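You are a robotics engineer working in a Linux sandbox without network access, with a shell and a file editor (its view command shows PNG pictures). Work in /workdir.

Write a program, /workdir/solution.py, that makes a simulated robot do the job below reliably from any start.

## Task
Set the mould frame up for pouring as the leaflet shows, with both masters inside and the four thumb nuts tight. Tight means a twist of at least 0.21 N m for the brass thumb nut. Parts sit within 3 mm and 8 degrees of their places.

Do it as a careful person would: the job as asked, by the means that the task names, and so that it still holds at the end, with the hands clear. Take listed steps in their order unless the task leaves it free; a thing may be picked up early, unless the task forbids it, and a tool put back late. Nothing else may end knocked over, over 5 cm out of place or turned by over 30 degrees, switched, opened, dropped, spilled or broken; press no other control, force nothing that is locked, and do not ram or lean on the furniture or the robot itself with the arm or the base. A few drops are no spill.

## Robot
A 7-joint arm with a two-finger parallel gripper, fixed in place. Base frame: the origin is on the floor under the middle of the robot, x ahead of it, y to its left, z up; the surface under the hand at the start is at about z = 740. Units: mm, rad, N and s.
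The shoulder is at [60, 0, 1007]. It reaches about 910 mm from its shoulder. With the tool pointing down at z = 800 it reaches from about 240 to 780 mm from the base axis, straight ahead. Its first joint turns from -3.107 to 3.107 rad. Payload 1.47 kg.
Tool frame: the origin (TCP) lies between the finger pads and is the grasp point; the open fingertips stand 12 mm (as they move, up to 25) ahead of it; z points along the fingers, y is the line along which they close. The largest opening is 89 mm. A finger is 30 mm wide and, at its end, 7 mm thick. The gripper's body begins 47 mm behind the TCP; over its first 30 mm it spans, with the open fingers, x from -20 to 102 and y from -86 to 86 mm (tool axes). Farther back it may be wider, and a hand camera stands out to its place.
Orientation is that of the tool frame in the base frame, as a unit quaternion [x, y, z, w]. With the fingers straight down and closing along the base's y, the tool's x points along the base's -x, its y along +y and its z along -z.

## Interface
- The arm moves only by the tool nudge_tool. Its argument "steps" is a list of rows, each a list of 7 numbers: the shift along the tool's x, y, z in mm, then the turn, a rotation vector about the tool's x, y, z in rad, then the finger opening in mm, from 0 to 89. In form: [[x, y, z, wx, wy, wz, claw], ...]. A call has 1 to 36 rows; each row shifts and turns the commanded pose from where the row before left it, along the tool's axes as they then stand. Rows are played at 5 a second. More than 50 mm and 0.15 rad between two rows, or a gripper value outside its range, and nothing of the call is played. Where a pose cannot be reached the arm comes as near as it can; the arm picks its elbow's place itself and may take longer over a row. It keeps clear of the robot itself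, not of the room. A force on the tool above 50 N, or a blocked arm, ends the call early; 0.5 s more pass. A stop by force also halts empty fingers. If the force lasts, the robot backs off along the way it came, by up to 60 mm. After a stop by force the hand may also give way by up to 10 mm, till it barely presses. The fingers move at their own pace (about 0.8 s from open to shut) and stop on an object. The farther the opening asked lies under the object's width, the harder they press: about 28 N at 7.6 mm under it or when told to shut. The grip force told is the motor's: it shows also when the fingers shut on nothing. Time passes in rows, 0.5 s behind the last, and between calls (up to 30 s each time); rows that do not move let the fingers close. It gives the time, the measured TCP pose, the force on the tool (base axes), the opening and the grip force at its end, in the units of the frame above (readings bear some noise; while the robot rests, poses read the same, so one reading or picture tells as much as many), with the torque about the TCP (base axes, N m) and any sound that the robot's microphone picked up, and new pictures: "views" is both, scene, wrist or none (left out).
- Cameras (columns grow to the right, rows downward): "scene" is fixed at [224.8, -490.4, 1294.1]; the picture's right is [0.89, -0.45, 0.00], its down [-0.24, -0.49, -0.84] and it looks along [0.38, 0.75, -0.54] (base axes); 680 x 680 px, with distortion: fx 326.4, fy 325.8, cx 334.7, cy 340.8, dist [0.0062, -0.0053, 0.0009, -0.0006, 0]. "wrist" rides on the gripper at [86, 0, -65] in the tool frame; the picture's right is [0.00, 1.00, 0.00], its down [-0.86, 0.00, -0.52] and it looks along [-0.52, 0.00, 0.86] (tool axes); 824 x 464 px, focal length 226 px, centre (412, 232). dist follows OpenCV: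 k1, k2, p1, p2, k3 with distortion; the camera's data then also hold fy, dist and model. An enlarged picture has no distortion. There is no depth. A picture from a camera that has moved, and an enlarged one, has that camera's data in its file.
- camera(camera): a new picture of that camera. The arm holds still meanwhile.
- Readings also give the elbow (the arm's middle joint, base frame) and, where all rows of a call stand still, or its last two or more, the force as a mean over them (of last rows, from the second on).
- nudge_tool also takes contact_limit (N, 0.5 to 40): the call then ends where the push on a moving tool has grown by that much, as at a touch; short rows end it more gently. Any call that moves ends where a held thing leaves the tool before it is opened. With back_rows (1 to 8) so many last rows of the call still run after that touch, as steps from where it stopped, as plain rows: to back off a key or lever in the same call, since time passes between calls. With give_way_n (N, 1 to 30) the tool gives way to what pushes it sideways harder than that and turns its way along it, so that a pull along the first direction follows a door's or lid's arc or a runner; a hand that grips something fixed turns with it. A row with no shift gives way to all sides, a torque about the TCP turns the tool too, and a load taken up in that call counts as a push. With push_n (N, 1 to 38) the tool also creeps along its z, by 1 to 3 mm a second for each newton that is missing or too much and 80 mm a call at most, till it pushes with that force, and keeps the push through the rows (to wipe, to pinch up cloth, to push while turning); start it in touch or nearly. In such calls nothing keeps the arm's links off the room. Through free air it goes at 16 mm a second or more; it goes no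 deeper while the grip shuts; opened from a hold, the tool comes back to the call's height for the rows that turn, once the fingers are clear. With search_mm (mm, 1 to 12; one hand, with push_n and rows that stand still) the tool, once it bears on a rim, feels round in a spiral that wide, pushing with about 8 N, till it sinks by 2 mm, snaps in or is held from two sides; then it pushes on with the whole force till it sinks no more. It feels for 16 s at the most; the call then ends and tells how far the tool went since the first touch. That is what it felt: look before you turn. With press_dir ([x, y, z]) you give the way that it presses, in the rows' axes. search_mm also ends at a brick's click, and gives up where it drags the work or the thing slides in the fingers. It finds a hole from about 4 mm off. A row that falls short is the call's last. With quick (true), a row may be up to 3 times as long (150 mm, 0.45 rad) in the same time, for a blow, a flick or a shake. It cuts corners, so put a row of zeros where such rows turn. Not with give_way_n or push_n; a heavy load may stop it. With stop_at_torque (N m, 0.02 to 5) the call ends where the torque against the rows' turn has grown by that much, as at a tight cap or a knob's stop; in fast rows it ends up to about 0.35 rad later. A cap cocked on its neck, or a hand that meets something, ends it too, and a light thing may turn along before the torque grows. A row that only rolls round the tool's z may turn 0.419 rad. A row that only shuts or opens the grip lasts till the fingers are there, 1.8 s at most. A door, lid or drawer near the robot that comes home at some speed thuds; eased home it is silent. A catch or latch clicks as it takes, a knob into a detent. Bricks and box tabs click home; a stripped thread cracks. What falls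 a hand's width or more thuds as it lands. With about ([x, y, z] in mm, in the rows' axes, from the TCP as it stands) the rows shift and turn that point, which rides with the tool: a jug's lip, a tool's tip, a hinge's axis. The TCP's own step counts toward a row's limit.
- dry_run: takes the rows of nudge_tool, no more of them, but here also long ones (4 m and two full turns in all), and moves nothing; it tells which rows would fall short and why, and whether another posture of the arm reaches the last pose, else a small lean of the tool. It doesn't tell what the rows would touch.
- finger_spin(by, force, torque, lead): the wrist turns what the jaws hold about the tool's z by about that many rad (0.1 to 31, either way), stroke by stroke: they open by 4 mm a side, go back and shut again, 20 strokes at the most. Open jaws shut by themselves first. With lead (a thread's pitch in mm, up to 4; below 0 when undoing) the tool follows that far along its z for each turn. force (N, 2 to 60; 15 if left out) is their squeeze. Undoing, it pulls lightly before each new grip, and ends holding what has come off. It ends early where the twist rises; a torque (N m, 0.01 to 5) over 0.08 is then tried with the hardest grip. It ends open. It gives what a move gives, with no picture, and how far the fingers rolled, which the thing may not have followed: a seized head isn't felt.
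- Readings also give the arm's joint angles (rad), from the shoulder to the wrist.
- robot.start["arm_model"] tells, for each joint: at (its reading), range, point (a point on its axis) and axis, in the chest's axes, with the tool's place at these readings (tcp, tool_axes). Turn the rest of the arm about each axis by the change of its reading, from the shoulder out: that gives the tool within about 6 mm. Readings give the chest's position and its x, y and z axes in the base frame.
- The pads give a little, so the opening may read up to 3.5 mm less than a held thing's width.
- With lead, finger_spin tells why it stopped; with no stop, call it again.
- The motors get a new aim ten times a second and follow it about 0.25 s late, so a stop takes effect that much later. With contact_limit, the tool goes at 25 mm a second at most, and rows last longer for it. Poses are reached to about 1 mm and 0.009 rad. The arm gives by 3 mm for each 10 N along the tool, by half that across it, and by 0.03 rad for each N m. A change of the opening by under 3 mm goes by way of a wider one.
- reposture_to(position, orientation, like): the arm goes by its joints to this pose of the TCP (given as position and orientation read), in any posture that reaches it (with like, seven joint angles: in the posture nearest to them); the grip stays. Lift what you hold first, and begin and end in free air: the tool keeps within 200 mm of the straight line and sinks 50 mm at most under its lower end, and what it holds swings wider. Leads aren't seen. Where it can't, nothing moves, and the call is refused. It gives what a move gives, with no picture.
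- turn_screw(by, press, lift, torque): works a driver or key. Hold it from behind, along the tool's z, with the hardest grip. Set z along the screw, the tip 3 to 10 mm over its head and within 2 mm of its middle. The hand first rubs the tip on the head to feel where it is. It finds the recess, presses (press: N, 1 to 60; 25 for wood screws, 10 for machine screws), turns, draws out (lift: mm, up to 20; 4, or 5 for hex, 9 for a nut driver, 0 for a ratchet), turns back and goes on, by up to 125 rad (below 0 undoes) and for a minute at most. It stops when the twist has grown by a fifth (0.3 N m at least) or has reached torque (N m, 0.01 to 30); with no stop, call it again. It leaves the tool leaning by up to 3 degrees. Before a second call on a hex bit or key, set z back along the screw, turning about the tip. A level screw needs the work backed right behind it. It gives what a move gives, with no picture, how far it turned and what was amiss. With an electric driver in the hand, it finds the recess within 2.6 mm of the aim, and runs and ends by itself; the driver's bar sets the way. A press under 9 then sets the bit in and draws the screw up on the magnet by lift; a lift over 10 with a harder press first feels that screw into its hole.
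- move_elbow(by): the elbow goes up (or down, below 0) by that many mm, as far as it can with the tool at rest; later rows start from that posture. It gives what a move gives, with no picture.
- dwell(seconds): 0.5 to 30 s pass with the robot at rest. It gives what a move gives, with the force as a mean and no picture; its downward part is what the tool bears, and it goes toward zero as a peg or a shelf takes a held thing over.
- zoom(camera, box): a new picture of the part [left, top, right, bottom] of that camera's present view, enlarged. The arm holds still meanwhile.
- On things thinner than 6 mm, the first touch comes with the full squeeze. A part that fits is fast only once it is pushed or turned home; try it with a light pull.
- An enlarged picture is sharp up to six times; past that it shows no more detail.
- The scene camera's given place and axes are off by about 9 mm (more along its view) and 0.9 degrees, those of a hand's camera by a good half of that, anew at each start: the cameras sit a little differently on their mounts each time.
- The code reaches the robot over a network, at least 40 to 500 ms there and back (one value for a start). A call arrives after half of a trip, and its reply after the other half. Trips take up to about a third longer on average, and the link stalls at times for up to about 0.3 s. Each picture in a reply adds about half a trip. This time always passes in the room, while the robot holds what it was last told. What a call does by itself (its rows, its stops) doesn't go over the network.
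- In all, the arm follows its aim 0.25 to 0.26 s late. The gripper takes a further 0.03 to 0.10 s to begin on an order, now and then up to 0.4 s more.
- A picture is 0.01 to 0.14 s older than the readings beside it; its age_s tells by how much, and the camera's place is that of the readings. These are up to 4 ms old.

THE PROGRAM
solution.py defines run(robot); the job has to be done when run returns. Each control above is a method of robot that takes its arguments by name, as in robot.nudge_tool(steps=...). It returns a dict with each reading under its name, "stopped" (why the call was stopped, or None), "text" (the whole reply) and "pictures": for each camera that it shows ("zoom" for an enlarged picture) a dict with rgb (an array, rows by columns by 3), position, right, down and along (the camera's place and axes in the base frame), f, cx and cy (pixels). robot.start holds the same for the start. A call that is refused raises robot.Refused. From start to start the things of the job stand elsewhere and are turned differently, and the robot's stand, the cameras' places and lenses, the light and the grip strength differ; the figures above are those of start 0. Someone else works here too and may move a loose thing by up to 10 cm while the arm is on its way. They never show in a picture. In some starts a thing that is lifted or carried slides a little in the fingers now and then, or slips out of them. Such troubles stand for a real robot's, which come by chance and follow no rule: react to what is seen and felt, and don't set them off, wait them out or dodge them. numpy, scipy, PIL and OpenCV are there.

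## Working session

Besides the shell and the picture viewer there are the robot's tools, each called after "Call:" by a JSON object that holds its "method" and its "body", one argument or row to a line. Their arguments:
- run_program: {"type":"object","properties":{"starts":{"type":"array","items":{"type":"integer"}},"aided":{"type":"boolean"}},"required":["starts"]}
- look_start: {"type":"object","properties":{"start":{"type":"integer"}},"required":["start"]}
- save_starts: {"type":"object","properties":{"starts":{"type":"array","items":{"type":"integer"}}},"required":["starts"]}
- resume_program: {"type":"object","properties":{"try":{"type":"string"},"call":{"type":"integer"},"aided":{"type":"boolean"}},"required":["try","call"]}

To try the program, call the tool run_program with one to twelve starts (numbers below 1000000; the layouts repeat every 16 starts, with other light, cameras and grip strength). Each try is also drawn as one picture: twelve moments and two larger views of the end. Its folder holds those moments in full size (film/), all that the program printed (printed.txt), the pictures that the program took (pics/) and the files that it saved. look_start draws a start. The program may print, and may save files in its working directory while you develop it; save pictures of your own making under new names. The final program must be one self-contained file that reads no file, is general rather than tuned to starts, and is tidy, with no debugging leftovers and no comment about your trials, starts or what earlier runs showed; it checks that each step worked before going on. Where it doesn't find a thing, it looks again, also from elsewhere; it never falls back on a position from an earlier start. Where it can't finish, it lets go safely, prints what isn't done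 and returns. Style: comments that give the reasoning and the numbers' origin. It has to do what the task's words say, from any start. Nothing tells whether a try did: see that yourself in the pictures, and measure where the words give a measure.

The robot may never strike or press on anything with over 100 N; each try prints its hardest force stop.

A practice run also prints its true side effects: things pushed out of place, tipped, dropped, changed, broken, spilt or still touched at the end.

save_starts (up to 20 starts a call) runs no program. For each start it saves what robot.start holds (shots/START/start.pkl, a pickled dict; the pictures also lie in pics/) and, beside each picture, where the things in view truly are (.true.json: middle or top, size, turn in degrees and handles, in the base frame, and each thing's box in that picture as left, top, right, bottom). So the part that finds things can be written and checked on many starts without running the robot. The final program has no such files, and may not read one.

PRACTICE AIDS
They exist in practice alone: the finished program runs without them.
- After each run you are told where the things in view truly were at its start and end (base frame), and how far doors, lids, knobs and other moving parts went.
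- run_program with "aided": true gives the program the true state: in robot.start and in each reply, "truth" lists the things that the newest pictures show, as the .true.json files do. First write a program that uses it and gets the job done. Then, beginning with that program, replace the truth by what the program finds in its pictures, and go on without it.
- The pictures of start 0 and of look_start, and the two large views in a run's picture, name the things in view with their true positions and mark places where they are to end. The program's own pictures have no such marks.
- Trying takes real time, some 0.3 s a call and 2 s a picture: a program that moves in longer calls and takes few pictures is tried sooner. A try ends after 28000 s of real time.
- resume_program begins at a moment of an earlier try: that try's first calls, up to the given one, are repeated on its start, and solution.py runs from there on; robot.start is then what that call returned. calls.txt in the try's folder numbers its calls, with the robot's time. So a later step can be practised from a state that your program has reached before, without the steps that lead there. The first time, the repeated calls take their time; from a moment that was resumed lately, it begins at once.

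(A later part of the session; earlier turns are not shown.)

```bash
cd /workdir && cat dev/src/f_find.py dev/src/g_plan.py
```

```text
# ---------------------------------------------------------------------------------------------------------------------
# Finding the base, and calibrating the camera on it
# ---------------------------------------------------------------------------------------------------------------------

def on_floor(points):
    x, y = abs(points[..., 0]), abs(points[..., 1])
    inside = (x < 53.4) & (y < 46.9) | (x < 61.9) & (y < 38.4)
    for hole_x, hole_y, radius in FLOOR_HOLES:
        inside &= norm(points[..., :2] - (hole_x, hole_y)) > radius
    return inside


def spot_base(view, near, within, depth_error=0.0):
    """Finds the base by its olive floor, which is greener than the bare metal and the mat round it."""
    image, shown = top_view(view, near + Z * FLOOR_TOP, within + 80, 2.5)
    red, blue = chroma(image)
    green = -red - blue
    green -= np.median(green[shown]) if shown.any() else 0
    # The top plate and the walls are far greener than the floor, and would drown it.
    green = np.where(shown & (green < 0.3) & (red > -0.2), np.maximum(green, -0.05), 0)
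    green += np.random.default_rng(0).normal(0, 0.02, green.shape)  # so that blank patches match nothing
    _, shift, yaw = best_match(green, 2.5, on_floor, 75, np.arange(0, 180, 5) * DEG)
    tilt = depth_error / 1000
    fits = [Fit(FLOOR, [view], upright(near + shift, yaw + flip), (2, 2, depth_error, tilt, tilt, 0.03),
                shifts=np.column_stack([X, Y, unit(view.camera.p - near - shift)])) for flip in (0, np.pi)]
    return max(fits, key=lambda fit: fit.quality)


def calibrate(eye, fits):
    """The camera's mount and the base's pose that agree best with the floor's edges in all these views.

    Each view's pose may be off by its own noise, about 0.1 mm and 0.6 mrad. The mount is told to be off by a few mm
    and half a degree, more along the view; the table is told to be at about z = 740.
    """
    base, traces = fits[-1].pose, [fit.traces[0] for fit in fits]
    spread = np.r_[5, 5, 15, 0.01, 0.01, 0.01, 50, 50, 2, 0.5, np.tile([0.1] * 3 + [0.0006] * 3, len(traces))]

    def unpack(values):
        v = values * spread
        mount = NOMINAL_MOUNT @ Pose(v[:3], turn(v[3:6]))
        place = upright(np.r_[base.p[:2], TABLE] + v[6:9], base.yaw + v[9])
        return mount, place, [Pose(e[:3], turn(e[3:])) for e in v[10:].reshape(-1, 6)]

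    def misses(values, i):
        mount, place, noise = unpack(values)
        return traces[i].misses(place, traces[i].view.hand @ noise[i] @ mount)

    trusts = [0.5 * t.weight / (1 + t.misses(fit.pose, fit.camera) ** 2) for t, fit in zip(traces, fits)]
    values, steps = np.zeros(len(spread)), 1e-3 * np.eye(len(spread))
    for _ in range(4):
        matrix, vector = np.eye(len(values)), values.copy()
        for i, trust in enumerate(trusts):
            own = np.r_[0:10, 10 + 6 * i:16 + 6 * i]
            miss = misses(values, i)
            slope = np.array([misses(values + steps[k], i) - miss for k in own]) * 1e3
            matrix[np.ix_(own, own)] += slope * trust @ slope.T
            vector[own] += slope * trust @ miss
        values -= np.linalg.solve(matrix, vector)
    eye.mount, place, _ = unpack(values)
    return place, np.sqrt(np.mean(values[10:] ** 2))


def crossings(view_a, pixels_a, view_b, pixels_b):
    """Where the rays through matched pixels of two views meet, for the pairs that do meet at a good angle."""
    a, b, between = view_a.rays(pixels_a), view_b.rays(pixels_b), view_b.camera.p - view_a.camera.p
    across = np.cross(a, b)
    sine = np.maximum(norm(across), 1e-6)
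    depth = (np.cross(between, b) * across).sum(1) / sine ** 2
    return (view_a.camera.p + a * depth[:, None])[(abs(across @ between) < 1.5 * sine) & (sine > 0.15) & (depth > 0)]


def spot_leaflet(views):
    """The leaflet's stand (origin mid-foot, x toward its back), from the sloping plane that its print lies in."""
    sift = cv2.SIFT_create(contrastThreshold=0.02)
    marks = [(view, *sift.detectAndCompute(cv2.cvtColor(view.rgb, cv2.COLOR_RGB2GRAY), view.open_part))
             for view in views]
    points = [np.zeros((0, 3))]
    for (a, spots_a, looks_a), (b, spots_b, looks_b) in itertools.combinations(marks, 2):
        if min(len(spots_a), len(spots_b)) > 2:
            pairs = [best for best, second in cv2.BFMatcher().knnMatch(looks_a, looks_b, k=2)
                     if best.distance < 0.75 * second.distance]
            if pairs:
                points.append(crossings(a, [spots_a[m.queryIdx].pt for m in pairs],
                                        b, [spots_b[m.trainIdx].pt for m in pairs]))
    points = np.concatenate(points)
    points = points[(points[:, 2] > TABLE + 30) & (points[:, 2] < TABLE + 280)]
    if len(points) < 40:
        return None
    # For the right heading all printed points lead down the slope to one foot line.
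    yaws = np.arange(-180, 180, 0.5) * DEG
    feet = np.array([level(yaw) for yaw in yaws]) @ points.T - (points[:, 2] - TABLE) / np.tan(LEAFLET_SLOPE)
    counts = np.array([np.histogram(row, 500, (0, 1500))[0] for row in feet])
    row, column = np.unravel_index((counts[:, 1:] + counts[:, :-1]).argmax(), (len(yaws), 499))
    printed = abs(feet[row] - 3 * (column + 1)) < 4
    if printed.sum() < 40:
        return None
    side = np.percentile(points[printed] @ level(yaws[row] + np.pi / 2), (1, 99)).mean()
    guess = upright(Z * TABLE, yaws[row]) @ Pose((np.median(feet[row, printed]), side, 0))
    board = Pose(R=turn(-Y * LEAFLET_SLOPE))
    fit = Fit(LEAFLET_BOARD, views, guess @ board, (1, 30, 0, 0, 0, 0.005), guess.R)
    return fit.pose @ board.inv()


def paper_colour(views, leaflet):
    """The colour of the leaflet's white paper, which takes up most of its area."""
    board = leaflet @ Pose(R=turn(-Y * LEAFLET_SLOPE))
    points = board([(x, y, 0) for x in range(20, 200, 9) for y in range(-190, 190, 9)])
    colours = [view.colours(view.project(points[None]))[0, view.shows(points)] for view in views]
    return np.percentile(np.concatenate(colours), 60, axis=0)


def cover(view, things):
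    """For each pixel, how high the highest of these things is that shows in it; 0 where there is none."""
    heights, back = np.zeros(view.rgb.shape[:2], np.float32), view.camera.inv()
    pieces = [thing.pose(piece) for thing in things
              for piece in ([LEAFLET.skin] if thing.kind is LEAFLET else thing.kind.solid.pieces)]
    for piece in sorted(pieces, key=lambda corners: corners[:, 2].max()):
        pixels = view.project(piece[back(piece)[:, 2] > 10])
        if len(pixels):
            cv2.fillConvexPoly(heights, cv2.convexHull(pixels.astype(np.int32)), piece[:, 2].max())
    return heights


def likely_spots(kind, heights, views, leaflet, known=(), step=3.0):
    """Spots over which, at these heights, the views agree on a patch of the thing's colour and size; best first."""
    depths, sides = np.arange(-340, 200, step), np.arange(-560, 560, step)
    grid = leaflet.pose(depths[:, None, None] * X + sides[None, :, None] * Y)
    sums = np.zeros((len(heights), *grid.shape[:2], 2))
    for view in views:
        free = view.open_part * (cover(view, [leaflet, *known]) == 0)  # the leaflet shows pictures of all the parts
        layers = np.dstack([kind.mark_likeness(view.rgb * view.eye.gains) * free, free]).astype(np.float32)
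        for total, height in zip(sums, heights):
            total += cv2.remap(layers, view.project(grid + Z * height).astype(np.float32), None, cv2.INTER_LINEAR)
    share = (sums[..., 0] / np.maximum(sums[..., 1], min(len(views), 1.5))).min(0)
    size = kind.solid.size[0] / 2 / step
    patch = cv2.GaussianBlur(share, (0, 0), 0.4 * size) - cv2.GaussianBlur(share, (0, 0), 1.8 * size)
    peaks = (patch > 0.12) & (patch == cv2.dilate(patch, np.ones((2 * int(size) + 1,) * 2)))
    return grid[peaks][np.argsort(-patch[peaks])]


def fit_standing(kind, views, spot, spread, hiders=()):
    """The best fit of the thing standing near this spot, turned any way. A shadow may have pulled the spot aside."""
    yaws, twist = (np.arange(0, kind.period, 0.27), 0.08) if kind.period else ([0.0], 0)
    fits = [Fit(kind, views, upright(spot, yaw), (spread, spread, 0, 0, 0, twist), hiders=hiders) for yaw in yaws]
    best = max(fits, key=lambda fit: fit.quality)
    if 0.25 < best.quality < 0.7:
        fits += [Fit(kind, views, upright(best.pose.p, yaw), (2 * spread, 2 * spread, 0, 0, 0, twist), hiders=hiders)
                 for yaw in yaws]
    return max(fits, key=lambda fit: fit.quality)


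def likely_poses(kind, views, spot, half, things, most=6):
    """Poses within half of the spot, any way up, in which the part shows its colour to all the views.

    A few hundred random poses each climb to their best fit in a grid that holds how well the views agree.
    """
    step = np.clip(kind.width / 12, 1.5, 2.5)
    corner = np.r_[spot[:2] - half, TABLE - step]
    counts = (np.array([2 * half, 2 * half, 150]) / step).astype(int)
    grid = corner + np.indices(counts).reshape(3, -1, counts[2]).transpose(1, 2, 0) * step
    agreed = 0
    for view in views:
        layers = np.dstack([kind.likeness(cv2.GaussianBlur(view.rgb, (0, 0), 1) * view.eye.gains),
                            cover(view, things), view.open_part]).astype(np.float32)
        like, top, free = cv2.split(cv2.remap(layers, view.project(grid).astype(np.float32), None, cv2.INTER_NEAREST))
        agreed += np.where((free > 0) & (top < grid[..., 2] + 2), like, 0.35 + 0.25 * like) / len(views)
    agreed = np.pad(agreed.reshape(counts)[1:-1, 1:-1, 1:-1] ** 3, 1)
    generator = np.random.default_rng(0)
    skin = generator.permutation(kind.skin)[:150] - kind.solid.middle

    def score(middles, turns):
        cells = (middles[:, None] + skin @ turns.as_matrix().transpose(0, 2, 1) - corner) / step
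        return agreed[tuple(np.clip((cells + 0.5).astype(int), 0, counts - 1).T)].mean(0)

    odds = agreed.ravel() ** 3
    middles = grid.reshape(-1, 3)[generator.choice(odds.size, 8000, p=odds / odds.sum())]
    turns = Rotation.from_quat(generator.normal(size=(8000, 4)))
    best = np.argsort(-score(middles, turns))[:200]
    for size in np.geomspace(0.3, 0.015, 30):
        parents, jitter = np.repeat(best, 12), generator.normal(0, size, (2, 2400, 3))
        jitter[:, ::12] = 0
        middles = middles[parents] + jitter[0] * norm(skin).mean() * 0.7
        turns = Rotation.from_rotvec(jitter[1]) * turns[parents]
        scores = score(middles, turns)
        best = np.arange(0, 2400, 12) + scores.reshape(-1, 12).argmax(1)
    poses = []
    for i in best[np.argsort(-scores[best])]:
        pose = Pose(middles[i], turns[i].as_matrix()) @ Pose(-kind.solid.middle)
        apart = [abs(kind.solid.distances((other.inv() @ pose)(skin + kind.solid.middle))).max() for other in poses]
        if len(poses) < most and scores[i] > 0.15 and min(apart, default=np.inf) > 0.2 * norm(skin).mean():
            poses.append(pose)
            DBG('     likely', pose(kind.solid.middle).round(), round(pose.lean / DEG), round(scores[i], 2))
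    return poses


def fit_fallen(kind, views, spot, half, things):
    """The best fit of a part that has dropped near this spot, however it has come to rest; None if there is none."""
    hiders = [(thing.kind.solid, thing.pose) for thing in things]
    tilt, fits = 3 / norm(kind.solid.size), []
    for guess in likely_poses(kind, views, spot, half, things):
        for pose in [guess] + [Thing(kind, guess).recast(kind, guess.R * (1, -1, -1)).pose] * (not kind.reversible):
            for size in (1.5, 0.7):
                fit = Fit(kind, views, pose, size * np.array([1, 1, 1, tilt, tilt, tilt * bool(kind.period)]), pose.R,
                          hiders=hiders)
                pose = fit.pose
            # It has to rest on something, and can't be sunk into anything.
            skin = pose(kind.skin)
            gap = min(skin[:, 2].min() - TABLE, *[solid.distances(place.inv()(skin)).min() for solid, place in hiders])
            DBG('     fit', pose(kind.solid.middle).round(1), round(pose.lean / DEG), round(fit.quality, 2), round(fit.seen, 2), round(gap, 1))
            if abs(gap) < 3 and fit.seen > 0.25:
                fits.append(fit)
    return max(fits, key=lambda fit: fit.quality * min(fit.seen, 0.6), default=None)


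def nearest_views(views, point, leaflet, most=4):
    """The views that show this point from nearest by."""
    back = leaflet.inv()
    showing = [view for view in views if view.shows(point[None], 10)[0]
               and not LEAFLET.solid.hides(back(view.camera.p), back(point[None]))[0]]
    return sorted(showing, key=lambda view: norm(view.camera.p - point))[:most]


def on_plate(points):
    x, y = abs(points[..., 0]), abs(points[..., 1])
    return (x < 78) & (y < 63) & ~((x > 12) & (x < 52) & (y < 37))


def spot_plate(views, near, hiders=()):
    """The top plate, lying near this spot on its cradle or on the table."""
    fits = []
    for height in (CRADLE.height, 0):
        image, shown = top_view(views[0], near + Z * (height + PLATE.height), 190, 2.5)
        _, shift, yaw = best_match(PLATE.likeness(image) * shown, 2.5, on_plate, 105, np.arange(0, 180, 4) * DEG)
        fits.append(Fit(PLATE, views, upright(near + Z * height + shift, yaw), (2, 2, 0, 0, 0, 0.03), hiders=hiders))
    return max(fits, key=lambda fit: fit.quality)


def on_rack(points):
    x, y = points[..., 0], points[..., 1]
    return (abs(x) < 44.5) & (abs(y) < 70.5) & (abs(y[..., None] - RACK_SLOTS).min(-1) > 3)


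def spot_rack(view, near):
    """The rack and the walls that stand in it, from straight above, where the walls don't hide each other."""
    image, shown = top_view(view, near + Z * RACK.height, 150, 1.5)
    score, shift, yaw = best_match(WOOD(image) * shown, 1.5, on_rack, 90, np.arange(0, 180, 2) * DEG)
    DBG('rack', round(score, 2), shift.round(), yaw / DEG)
    if score < 0.45:
        return []
    things = [Thing(RACK, upright(near + shift, yaw))]
    for slot in RACK_SLOTS:
        pose = things[0].pose @ Pose((0, slot, RACK_FLOOR))
        for kind in (LONG_WALL, SHORT_WALL):
            # Seen from above, the top corners of a wall stand out over the mat, clear of the rack.
            ends = pose([(side * (kind.radius - inset), 0, 57) for side in (-1, 1) for inset in (3, 5, 7)])
            if acrylic(view.colours(view.project(ends[None]))).mean() > 0.4:
                things.append(Thing(kind, pose))
                break
    return things


# ---------------------------------------------------------------------------------------------------------------------
# Planning grips and ways that keep clear of everything
# ---------------------------------------------------------------------------------------------------------------------

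CRUISE = TABLE + ROD_TOP + 24  # nothing but the leaflet is higher than a nut on the tip of a rod
LAST_DROP = 6.5  # a part that the fingers stand out under may be let go this high over the table


class Hand:
    """The room that the hand takes up at some opening, with the thing it holds if any."""

    def __init__(self, opening, load=None):
        boxes = gripper_boxes(opening)
        if load:
            boxes.append((Pose(load.middle, load.pose.R), load.kind.solid.size / 2))
        self.axes = np.concatenate([frame.R for frame, _ in boxes], 1)
        self.middles = np.concatenate([frame.p @ frame.R for frame, _ in boxes])
        self.halves = np.concatenate([half for _, half in boxes])
        self.corners = np.concatenate([frame(box(*half)) for frame, half in boxes])

    def distances(self, points):
        beyond = (abs(points @ self.axes - self.middles) - self.halves).reshape(len(points), len(self.halves) // 3, 3)
        return (norm(np.maximum(beyond, 0)) + np.minimum(beyond.max(2), 0)).min(1)

    def raised(self, tool, height=CRUISE):
        """The tool lifted till all of the hand is above this height."""
        return tool.shifted(Z * max(0, height - tool(self.corners)[:, 2].min()))


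class Obstacles:
    """The things to keep clear of, as points on their surfaces."""

    def __init__(self, things, leaflet):
        self.things, self.leaflet = things, leaflet
        self.points = [thing.pose(thing.kind.skin) for thing in things]
        self.middles = np.array([thing.middle for thing in things])
        self.radii = np.array([norm(thing.kind.solid.size) / 2 for thing in things])

    def gaps(self, hand, tool, most=25.0):
        """How near the hand or the forearm comes to the table, to the room's wall and to each thing close by."""
        corners, back, wrist = tool(hand.corners), tool.inv(), wrist_point(tool)
        gaps = [corners[:, 2].min() - TABLE, ROOM_WALL - self.leaflet.inv()(corners)[:, 0].max()]
        low, high = corners.min(0) - most, corners.max(0) + most
        for i in np.nonzero(hand.distances(back(self.middles)) < self.radii + most)[0]:
            points = self.points[i][((self.points[i] > low) & (self.points[i] < high)).all(1)]
            gaps.append(hand.distances(back(points)).min(initial=most))
        if wrist[2] < TABLE + 250:  # only a slanting hand brings the forearm, 110 mm thick, down among things
            points, along = np.concatenate(self.points) - wrist, unit(SHOULDER - wrist)
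            gaps.append(norm(points - np.clip(points @ along, 0, 250)[:, None] * along).min() - 55)
        return np.minimum(gaps, most)

    def way_out(self, hand, tool):
        """The stops from this pose up above everything: straight up, or aside first from under the leaflet's board."""
        top, side = hand.raised(tool), np.sign(self.leaflet.inv()(tool.p)[1])
        if self.leaflet.inv()(tool(hand.corners))[:, 0].max() < 0 or top.p[2] < tool.p[2] + 35:
            return [top]
        stand, low = Obstacles([Thing(LEAFLET, self.leaflet)], self.leaflet), tool.shifted(35 * Z)
        for aside in (0, 10, 20, 30):
            shift = self.leaflet.R @ (-aside, side * aside, 0)
            way = way_between(low.shifted(shift), top.shifted(shift), 15)
            if all(stand.gaps(hand, pose)[2:].min(initial=25) > 5 for pose in way):
                break
        return [low, low.shifted(shift), top.shifted(shift)] if aside else [top]

    def best_of(self, choices, hand, margin=0.8):
        """Of (tool pose, cost) pairs, the pose that the hand can best come down to, or None; and its whole cost."""
        best, least = None, np.inf
        for tool, cost in sorted(choices, key=lambda choice: choice[1]):
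            if cost < least and in_reach(tool):
                gaps, roll = self.gaps(hand, tool), abs(roll_and_swing(tool)[0])
                cost += 0.01 * roll + max(0, roll - 2.5) + max(0, norm(wrist_point(tool) - SHOULDER) - 638) / 12
                cost += (1 / np.maximum(gaps[1:], 0.1) - 1 / 25).sum()
                if (cost < least and gaps.min() > margin and all(map(in_reach, self.way_out(hand, tool)))
                        and all(self.gaps(hand, tool.shifted(Z * up)).min() > margin for up in (10, 22, 35))):
                    best, least = tool, cost
        return best, least

    def grip_for(self, thing):
        """The guise in which to take the thing, the tool's pose for it, and the opening: a narrow one if need be."""
        best, least = None, np.inf
        for slanting, guise in itertools.product((False, True), thing.guises()):
            detour = 6 * (guise.kind is not thing.kind)
            grips = grips_on(guise, slanting) if least > slanting + detour else []
            for spare, extra in ((14, detour), (7, detour + 1)):
                opening = guise.kind.width + spare
                tool, cost = self.best_of([(tool, c + extra) for tool, c in grips if c + extra < least], Hand(opening))
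                if cost < least:
                    best, least = (guise, tool, opening), cost
        if not best:
            raise Trouble(f"the hand can't get at the {thing.kind.name}")
        return best

    def route(self, hand, start, goal):
        """A way between two raised poses: straight, or else higher or nearer to the robot, round the leaflet."""
        wanted = min(12, self.gaps(hand, start).min() - 1, self.gaps(hand, goal).min() - 1)
        ways = []
        for back, up in ((0, 0), (0, 50), (70, 30), (140, 30), (70, 120), (160, 120), (70, 200)):
            shift = Z * up - self.leaflet.R[:, 0] * back
            stops = [start, *[pose.shifted(shift) for pose in (start, goal) if up and in_reach(pose.shifted(shift))], goal]
            legs = list(zip(stops, stops[1:]))
            fine = [pose for a, b in legs for pose in way_between(a, b, 15)]
            gap = min(self.gaps(hand, pose).min() for pose in fine)
            ways.append((gap, [pose for a, b in legs for pose in way_between(a, b)]))
            if gap > wanted:
                break
        gap, way = max(ways, key=lambda pair: pair[0])
        if gap < min(wanted, 3):
            raise Trouble("there is no clear way for the hand")
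        return way


def turns_of(kind, step=10 * DEG):
    return np.arange(0, 2 * np.pi - 0.01, kind.period or step)


def grips_on(thing, slanting):
    """The tool poses that hold the thing, each with a cost: a straight grip is best.

    A slanting one reaches farther, or picks up what has fallen over. It takes the thing with the middle of the pads
    or, where that would bring them too low, with a corner of them. Near the table the hand can slant by about 68
    degrees with its camera on top, but only by 38 with the camera below.
    """
    kind, tip, hand = thing.kind, tip_reach(thing.kind.width), Hand(thing.kind.width + 4)
    ways = [(0, (0, 0, tip), kind.tips, 0)] + [(0, (x, 0, tip), kind.tips, 0.3) for x in (-6, 6)]
    if slanting:
        ways = [(tilt * DEG, (x, 0, tip - depth), kind.waist, 1 + abs(tilt) / 30 + cost)
                for tilt in np.outer((-1, 1), (12, 20, 28, 36, 45, 54, 62, 68, 80, 90, 105, 118, 126, 144, 180)).flat
                for x, depth, cost in ((0, 12, 0), (0, 4.5, 0.2), (-10, 4.5, 0.3), (10, 4.5, 0.3), (-12, 3.5, 0.6),
                                       (12, 3.5, 0.6))]
    frames = [thing.pose @ upright((0, 0, 0), yaw) for yaw in turns_of(kind, (3 if slanting else 10) * DEG) + kind.across]
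    grips = []
    for tilt, pad_point, height, cost in ways:
        grip = Pose(Z * height - tool_axes(0, tilt) @ pad_point, tool_axes(0, tilt))
        if tilt and hand.distances(grip.inv()(kind.skin @ turn(Z * kind.across))).min() < 0:
            continue
        cost += 4 * bool(tilt and grip(hand.corners)[:, 2].min() < 1 - LAST_DROP)  # it can't be stood up from this grip
        for tool in (frame @ grip for frame in frames if frame.R[2] @ grip.R[:, 2] < -0.4):
            least = max(0, TABLE + 1 - tool(hand.corners)[:, 2].min())
            grips += [(tool.shifted(Z * lift), cost + 0.4 * lift) for lift in (least, least + 2.5)
                      if lift < (3.6 if tilt else 5.5)]
    return grips
```

```bash
cd /workdir && cat dev/src/h_bench.py
```

```text
# ---------------------------------------------------------------------------------------------------------------------
# Getting to know the bench
# ---------------------------------------------------------------------------------------------------------------------

LOOSE_KINDS = (KEY, TOADSTOOL, POST, FUNNEL, NUT, BLOCK, ACORN)  # those with the most telling colours first
STANDS = (RACK, CRADLE)


class Bench:
    """What stands where on the table, kept up to date by looking; and moving about above it."""

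    def __init__(self, arm):
        self.arm, self.eye = arm, Eye(arm)
        self.base = self.leaflet = None
        self.loose = []  # parts not yet fitted, and their stands
        self.fitted = []  # parts in the mould
        self.stood = []  # where on the table things have been found standing
        self.load = None  # the part in the fingers, its pose being in the tool frame

    def things(self, but=None):
        return [thing for thing in (self.base, self.leaflet, *self.loose, *self.fitted) if thing is not but]

    def obstacles(self, but=None):
        return Obstacles(self.things(but), self.leaflet.pose)

    def hiders(self, view, near, but=None):
        """The solids, with their poses, that might stand between the camera and this point."""
        things = self.things(but)
        if self.load and self.load is not but:
            things.append(Thing(self.load.kind, view.hand @ self.load.pose))
        return [(thing.kind.solid, thing.pose) for thing in things
                if norm((thing.middle - near)[:2]) < thing.kind.radius + 130]

    def go(self, way):
        if self.arm.play(way):
            raise Trouble("the arm was stopped on its way: " + self.arm.reply["stopped"])

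    def rise(self):
        """Goes up to where the hand and what it holds are above everything."""
        stops = [self.arm.tool, *self.obstacles().way_out(Hand(self.arm.width, self.load), self.arm.tool)]
        self.go([pose for a, b in zip(stops, stops[1:]) if norm(b.p - a.p) > 3 for pose in way_between(a, b, 25)])

    def travel(self, goal, opening=None):
        """Rises, and goes on to this pose, which has to be as high."""
        self.rise()
        if self.arm.wound_up():
            self.relax_arm()
        self.arm.lift_elbow()
        self.arm.claw = opening or self.arm.claw
        self.go(self.obstacles().route(Hand(max(self.arm.width, self.arm.claw), self.load), self.arm.tool, goal))

    def come_over(self, tool, opening):
        """Travels to where the empty hand can go straight down to this pose."""
        *lower, top = self.obstacles().way_out(Hand(opening), tool)
        self.travel(top, opening)
        for stop in reversed(lower):
            self.go(way_between(self.arm.tool, stop, 12))

    def park(self):
        """Goes above the height of the leaflet's top edge, so far out that the upper arm stands upright."""
        arm = self.arm
        with contextlib.suppress(Trouble):  # an arm that is wound up may not get all the way
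            goal = Pose(SHOULDER + level(bearing(arm.tool.p)) * 470 + Z * 40, arm.tool.R)
            self.go(self.obstacles().route(Hand(arm.width, self.load), arm.tool, goal))

    def relax_arm(self):
        """Each time the upper arm passes the vertical, joints 1 and 3 may wind toward their stops, against each other.

        With the upper arm upright their axes are one, so they can be wound back while the hand stays where it is.
        """
        arm = self.arm
        DBG('   relax', arm.reply['joint angles'])
        self.park()
        with contextlib.suppress(Trouble):  # if it is refused, the arm can still work as it is
            arm.straighten()
            arm.call("move_elbow", by=150)
            _, _, _, elbow, _, wrist, _ = arm.reply["joint angles"]
            like = [bearing(arm.tool.p), 0, 0, elbow, 0, wrist, -roll_and_swing(arm.tool)[0]]
            arm.call("reposture_to", position=arm.reply["position"], orientation=arm.reply["orientation"],
                     like=[float(angle) for angle in like])
        DBG('   relaxed', arm.reply['joint angles'], arm.reply['stopped'])

    def find_base(self):
        """Looks out over the table from close to the robot till the base is seen; returns that view."""
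        arm = self.arm
        arm.unwind(-2.5, 2.5)  # near its stops, the roll's sign can't be told from the tool's pose
        side, ahead = np.sign(roll_and_swing(arm.tool)[0]), bearing(arm.tool.p)
        for out, swing in ((320, 0), (400, 0), (340, 0.5), (340, -0.5), (340, 1.0), (340, -1.0)):
            way = level(ahead + swing)
            arm.move(Pose(SHOULDER + way * out + Z * 70, tool_axes(ahead + swing + side * 2.8)))
            view = self.eye.look()
            fit = spot_base(view, np.r_[(SHOULDER + way * (out + 100))[:2], TABLE], 400, 12)
            if fit.quality > 0.55 and fit.seen > 0.6:
                self.base = Thing(BASE, upright(np.r_[fit.pose.p[:2], TABLE]))
                return view
        raise Trouble("the mould frame is nowhere to be seen")

    def study_base(self, first_view):
        """Calibrates the camera on the base from all sides, and finds the leaflet behind it.

        The hand stays right over the base meanwhile, where the job itself needs free room.
        """
        arm, eye = self.arm, self.eye
        side, fits, wides = np.sign(roll_and_swing(arm.tool)[0]), [], [first_view]
        for roll, tilt, distance, aside in ((2.7, 0, 300, 0), (2.7, 0, 200, 60), (1.57, -0.3, 210, 0), (1.0, 0.3, 190, -50),
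                                            (0, 0.45, 220, 0), (-1.57, 0.5, 200, 0), (-1.2, 0, 200, -50),
                                            (-2.7, 0, 200, -60), (-2.7, -0.15, 290, 0)):
            floor = self.base.pose.p + Z * FLOOR_TOP
            goal = eye.aimed(floor, bearing(floor) + side * roll, tilt, distance, 0.08)
            arm.move(Hand(arm.width).raised(goal.shifted(goal.R[:, 1] * aside * side), CRUISE + 10))
            arm.lift_elbow()
            if abs(roll) > 2:
                wides.append(eye.look())
            fit = spot_base(eye.look(floor + box(77, 77, 0)), self.base.pose.p, 25, 3 if fits else 12)
            if fit.quality < 0.65 or fits and norm((fit.pose.p - floor)[:2]) > 12:
                fit = spot_base(eye.look(), self.base.pose.p, 130, 12)
                if fit.quality > 0.55 and norm((fit.pose.p - floor)[:2]) > 12:  # someone has moved it
                    self.base.pose, fits = upright(np.r_[fit.pose.p[:2], TABLE]), []
                continue
            fits.append(fit)
            self.base.pose, scatter = calibrate(eye, fits)
        leaflet = spot_leaflet(wides) if len(fits) > 5 and scatter < 2 else None
        if leaflet:
            self.leaflet = Thing(LEAFLET, leaflet)
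            eye.gains = eye.gains * 200 / paper_colour(wides, leaflet)
        return bool(leaflet)

    def look_from(self, depth, side, yaw, opening=None):
        """A wide view from high over this spot of the table (in the leaflet's frame), as far as the arm reaches."""
        out = self.leaflet.pose((depth, side, 0)) - SHOULDER
        p = np.r_[SHOULDER[:2] + unit(out[:2]) * np.clip(norm(out[:2]), 280, 630), TABLE + 225]
        roll = np.clip(wrap(self.leaflet.pose.yaw + yaw - bearing(p)), -2.7, 2.7)
        goal, hand, obstacles = Pose(p, tool_axes(bearing(p) + roll)), Hand(WIDE_OPEN, self.load), self.obstacles()
        for _ in range(8):
            if obstacles.gaps(hand, goal).min() < 20:
                goal = goal.shifted(-20 * self.leaflet.pose.R[:, 0])
        self.travel(goal, opening)
        return self.eye.look()

    def look_down_on(self, point, height, half, aside=(0, 0, 0)):
        """An enlarged view of a square round the point, from this high and this far aside, or as near as may be."""
        hand, roll, out = Hand(self.arm.width, self.load), roll_and_swing(self.arm.tool)[0], bearing(point)
        choices = []
        for yaw, back in itertools.product(np.arange(-2.5, 2.6, 0.25), (0, 40, 80, 120, 180)):
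            shift = aside - level(out) * back
            # A tilt of 0.25 puts what is right under the camera midway between the fingers and the picture's edge.
            R = tool_axes(out + yaw, 0.25 - np.arctan2(shift @ level(out + yaw), height))
            choices.append((hand.raised(Pose(point + shift + Z * height - R @ self.eye.mount.p, R)),
                            0.05 * abs(yaw - roll) + back / 50))
        goal, _ = self.obstacles().best_of(choices, hand, 8)
        if goal is None:
            raise Trouble("the camera can't be brought over a spot")
        self.travel(goal)
        return self.eye.look(point + box(half, half, 0))

    def holds(self):
        """Whether the part that was taken is still between the fingers; the pads give by up to 3.5 mm."""
        return bool(self.load) and self.arm.width > self.load.kind.width - 3.5

    def check_hold(self):
        if not self.holds():
            raise Trouble(f"the {self.load.kind.name} has left the fingers")

    def refit(self, thing, spread, view=None, but=None):
        view = view or self.eye.look(thing.surroundings)
        return Fit(thing.kind, [view], thing.pose, spread, hiders=self.hiders(view, thing.middle, but or thing))

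    def check_base(self, view=None):
        """Follows the mould, which stands loose, by its floor or, once that is on, its top plate; returns the view."""
        mark = next((thing for thing in self.fitted if thing.kind is PLATE), self.base)
        kind, spread = (FLOOR, (2, 2, 0, 0, 0, 0.02)) if mark is self.base else (PLATE, (2, 2, 2, 0.015, 0.015, 0.02))
        view = view or self.eye.look(Thing(kind, mark.pose).surroundings)
        fit = Fit(kind, [view], mark.pose, spread, hiders=self.hiders(view, mark.middle, mark))
        DBG('   base', (fit.pose.p - mark.pose.p).round(2), round(wrap(fit.pose.yaw - mark.pose.yaw) * 1e3), round(fit.quality, 2), round(fit.seen, 2))
        lost = fit.seen > 0.08 and fit.quality < 0.45
        if lost:
            wide = self.look_from(-140, self.leaflet.pose.inv()(mark.middle)[1], np.copysign(2.7, roll_and_swing(self.arm.tool)[0]))
            fit = spot_base(wide, mark.pose.p, 130) if mark is self.base else spot_plate([wide], mark.pose.p)
            DBG('   base lost', (fit.pose.p - mark.pose.p).round(2), round(fit.quality, 2), round(fit.seen, 2))
        if fit.seen > 0.2 and fit.quality > 0.35:
            twist, shift = wrap(fit.pose.yaw - mark.pose.yaw, np.pi), (fit.pose.p - mark.pose.p) * (1, 1, 0)
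            pivot = mark.pose.p
            for thing in (self.base, *self.fitted):
                thing.pose = thing.pose.turned(Z * twist, pivot).shifted(shift)
        if lost:
            raise Trouble("the mould frame is not where it was")
        return view

    def free_spots(self, radius):
        """Spots within easy reach that have most room round them, each with a cost.

        They lie among the places where things have stood, so they are sure to be on the table.
        """
        stood = self.leaflet.pose.inv()(self.stood)
        low, high = stood.min(0) + 10, stood.max(0)
        spots = self.leaflet.pose([(depth, side, 0) for depth in np.arange(low[0], -20, 15)
                                   for side in np.arange(low[1], high[1], 15)])
        room = cKDTree(np.concatenate(self.obstacles().points)[:, :2]).query(spots[:, :2])[0] - radius
        reach = norm((spots - SHOULDER)[:, :2])
        costs = 60 / np.clip(room, 1, 70) + abs(reach - 480) / 400
        return [(spots[i], costs[i]) for i in np.argsort(costs)[:150] if room[i] > 12 and reach[i] < 660]

    def lacking(self):
        """The kinds of which fewer are known than the job has."""
        known = [thing.kind for thing in self.loose + self.fitted]
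        return [kind for kind in (PLATE, *ON_END, *LOOSE_KINDS) if known.count(kind) < kind.count]

    def survey(self):
        """Finds all that is not in the mould yet; what is missed is looked for again from other sides."""
        untouched, last_place = not self.stood, np.r_[self.arm.tool.p[:2], TABLE]
        self.arm.grip(max(self.arm.claw, self.arm.width) + 4)
        self.rise()
        views = []
        for stations in ([(-100, 330, -2.7), (-140, 170, -2.9), (-140, 0, -2.7), (-140, -170, 2.9), (-100, -340, 2.7)],
                         [(30, -400, -1.6), (-230, -300, 0), (-220, 0, 0), (-230, 300, 0), (30, 380, 1.6)]):
            if roll_and_swing(self.arm.tool)[0] * stations[0][1] < 0:
                stations.reverse()
            views += [self.look_from(*station, WIDE_OPEN) for station in stations]
            self.take_stock(views, untouched)
            DBG('survey lacks', [k.name for k in self.lacking()], len(self.loose))
            if self.lacking() in ([], [BLOCK]):
                return
        for kind in self.lacking():
            if kind is not BLOCK:
                self.find_fallen(kind, views, last_place)

    def take_stock(self, views, untouched):
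        """Finds the things that stand on the table. Once the work has begun, one in a new place may have fallen over."""
        self.loose = [thing for thing in self.loose if thing.kind in STANDS or self.still_there(thing, views)]
        for kind in (PLATE, RACK, *LOOSE_KINDS):
            for spot in likely_spots(kind, kind.marks, views, self.leaflet)[:14] if self.wants(kind) else []:
                near = nearest_views(views, spot + Z * kind.height / 2, self.leaflet.pose)
                taken = any(thing.covers(spot) for thing in self.things()
                            if kind in LOOSE_KINDS or thing.kind not in STANDS)
                # A single view can't tell a post from the robot's own black stand, beyond the table's edge.
                if self.wants(kind) and len(near) > (kind is POST) and not taken:
                    with contextlib.suppress(Trouble):  # a false lead may lie where the camera can't go
                        found = self.find_rack(spot) if kind is RACK else self.find_standing(kind, spot, near, untouched)
                        renewed = [thing.kind for thing in found if thing.kind in STANDS]
                        self.loose = [thing for thing in self.loose if thing.kind not in renewed] + found
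                        self.stood += [thing.pose.p for thing in found if untouched]

    def wants(self, kind):
        if kind is RACK:  # it is found by its walls
            return any(wall in self.lacking() for wall in ON_END) and not any(t.kind in ON_END for t in self.loose)
        return kind in self.lacking()

    def still_there(self, thing, views):
        """Whether the thing shows its colour where it was last seen, to the nearest views."""
        points = 0.6 * thing.pose(thing.kind.skin) + 0.4 * thing.middle
        shares = [thing.kind.likeness(view.colours(view.project(points[None]))).mean()
                  for view in nearest_views(views, thing.middle, self.leaflet.pose, 3)]
        if shares and np.mean(shares) < 0.4: DBG('     there', thing.kind.name, np.round(shares, 2))
        return not shares or np.mean(shares) > 0.3

    def find_standing(self, kind, spot, near, untouched):
        hiders = self.hiders(near[0], spot)
        fit = spot_plate(near, spot, hiders) if kind is PLATE else fit_standing(kind, near, spot, 2.5, hiders)
        if fit.quality < kind.good:
            return []
        if not untouched and kind is not BLOCK:
            return self.examine(kind, np.r_[fit.pose.p[:2], TABLE])
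        on_cradle = kind is PLATE and fit.pose.p[2] > TABLE + 8
        return [Thing(kind, fit.pose)] + [Thing(CRADLE, fit.pose.shifted(-Z * CRADLE.height))] * int(on_cradle)

    def find_rack(self, near):
        """The rack and its walls, from a look that is repeated till it is from right above them."""
        for _ in range(3):
            found = spot_rack(self.look_down_on(near + Z * 40, 220, 95), near)
            if not found or norm(found[0].pose.p - near) < 20:
                break
            near = found[0].pose.p
        return found

    def find_fallen(self, kind, views, last_place):
        """Looks for a dropped part wherever there is more of its colour than is accounted for, and under the hand."""
        known, leads = [thing for thing in self.things() if thing.kind.likeness is kind.likeness], []
        spots = [likely_spots(kind, [ground + kind.girth / 2], views, self.leaflet, known)[:4] + Z * ground
                 for ground in (0, FLOOR_TOP, PLATE_TOP - 25, PLATE_TOP)]
        for spot in sorted(np.concatenate(spots), key=lambda spot: -self.promise(kind, spot, views, last_place))[:6]:
            leads.append(np.r_[spot[:2], TABLE])
        leads.insert(2, last_place)
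        for i, spot in enumerate(leads):
            if kind in self.lacking() and all(norm(spot - other) > 30 for other in leads[:i]):
                with contextlib.suppress(Trouble):  # a false lead may lie where the camera can't go
                    self.loose += self.examine(kind, spot)

    def promise(self, kind, spot, views, last_place):
        """How well the nearest views agree on the part's colour just over this spot; a part seldom rolls far."""
        point = spot + Z * kind.girth / 2
        likes = [kind.mark_likeness(view.colours(view.project(point[None, None]), 1.5)).item()
                 for view in nearest_views(views, point, self.leaflet.pose, 5)]
        DBG('     lead', spot.round(), np.round(likes, 1), round(norm((spot - last_place)[:2])))
        return sum(likes) / (len(likes) + 1) - norm((spot - last_place)[:2]) / 800

    def examine(self, kind, spot):
        """Looks from four sides at a spot where a part may lie any way up; returns a list of the part, or an empty one."""
        half = norm(kind.solid.size) / 2 + 40
        things = [thing for thing in self.things() if norm((thing.middle - spot)[:2]) < thing.kind.radius + half + 70]
        ground = max([thing.top - 45 for thing in things if thing.kind is not LEAFLET and thing.covers(spot)] + [TABLE])
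        point = np.r_[spot[:2], ground + 20]
        views = [self.look_down_on(point, 130 + half / 2, half, aside * level(bearing(spot) + way))
                 for aside, way in ((0, 0), (100, 1.2), (100, np.pi), (100, -1.2))]
        EXAMINED(self, kind, views, spot, half, things)
        fit = fit_fallen(kind, views, spot, half, things)
        DBG('   examined', kind.name, spot.round(), fit and (fit.pose(kind.solid.middle).round(1), round(fit.pose.lean / DEG), round(fit.quality, 2), round(fit.seen, 2)))
        # With so many poses to choose from, a shadow reaches the usual quality too.
        if not fit or fit.quality < kind.good + 0.15:
            return []
        part = Thing(kind, fit.pose)
        part.stray = True
        return [part]
```

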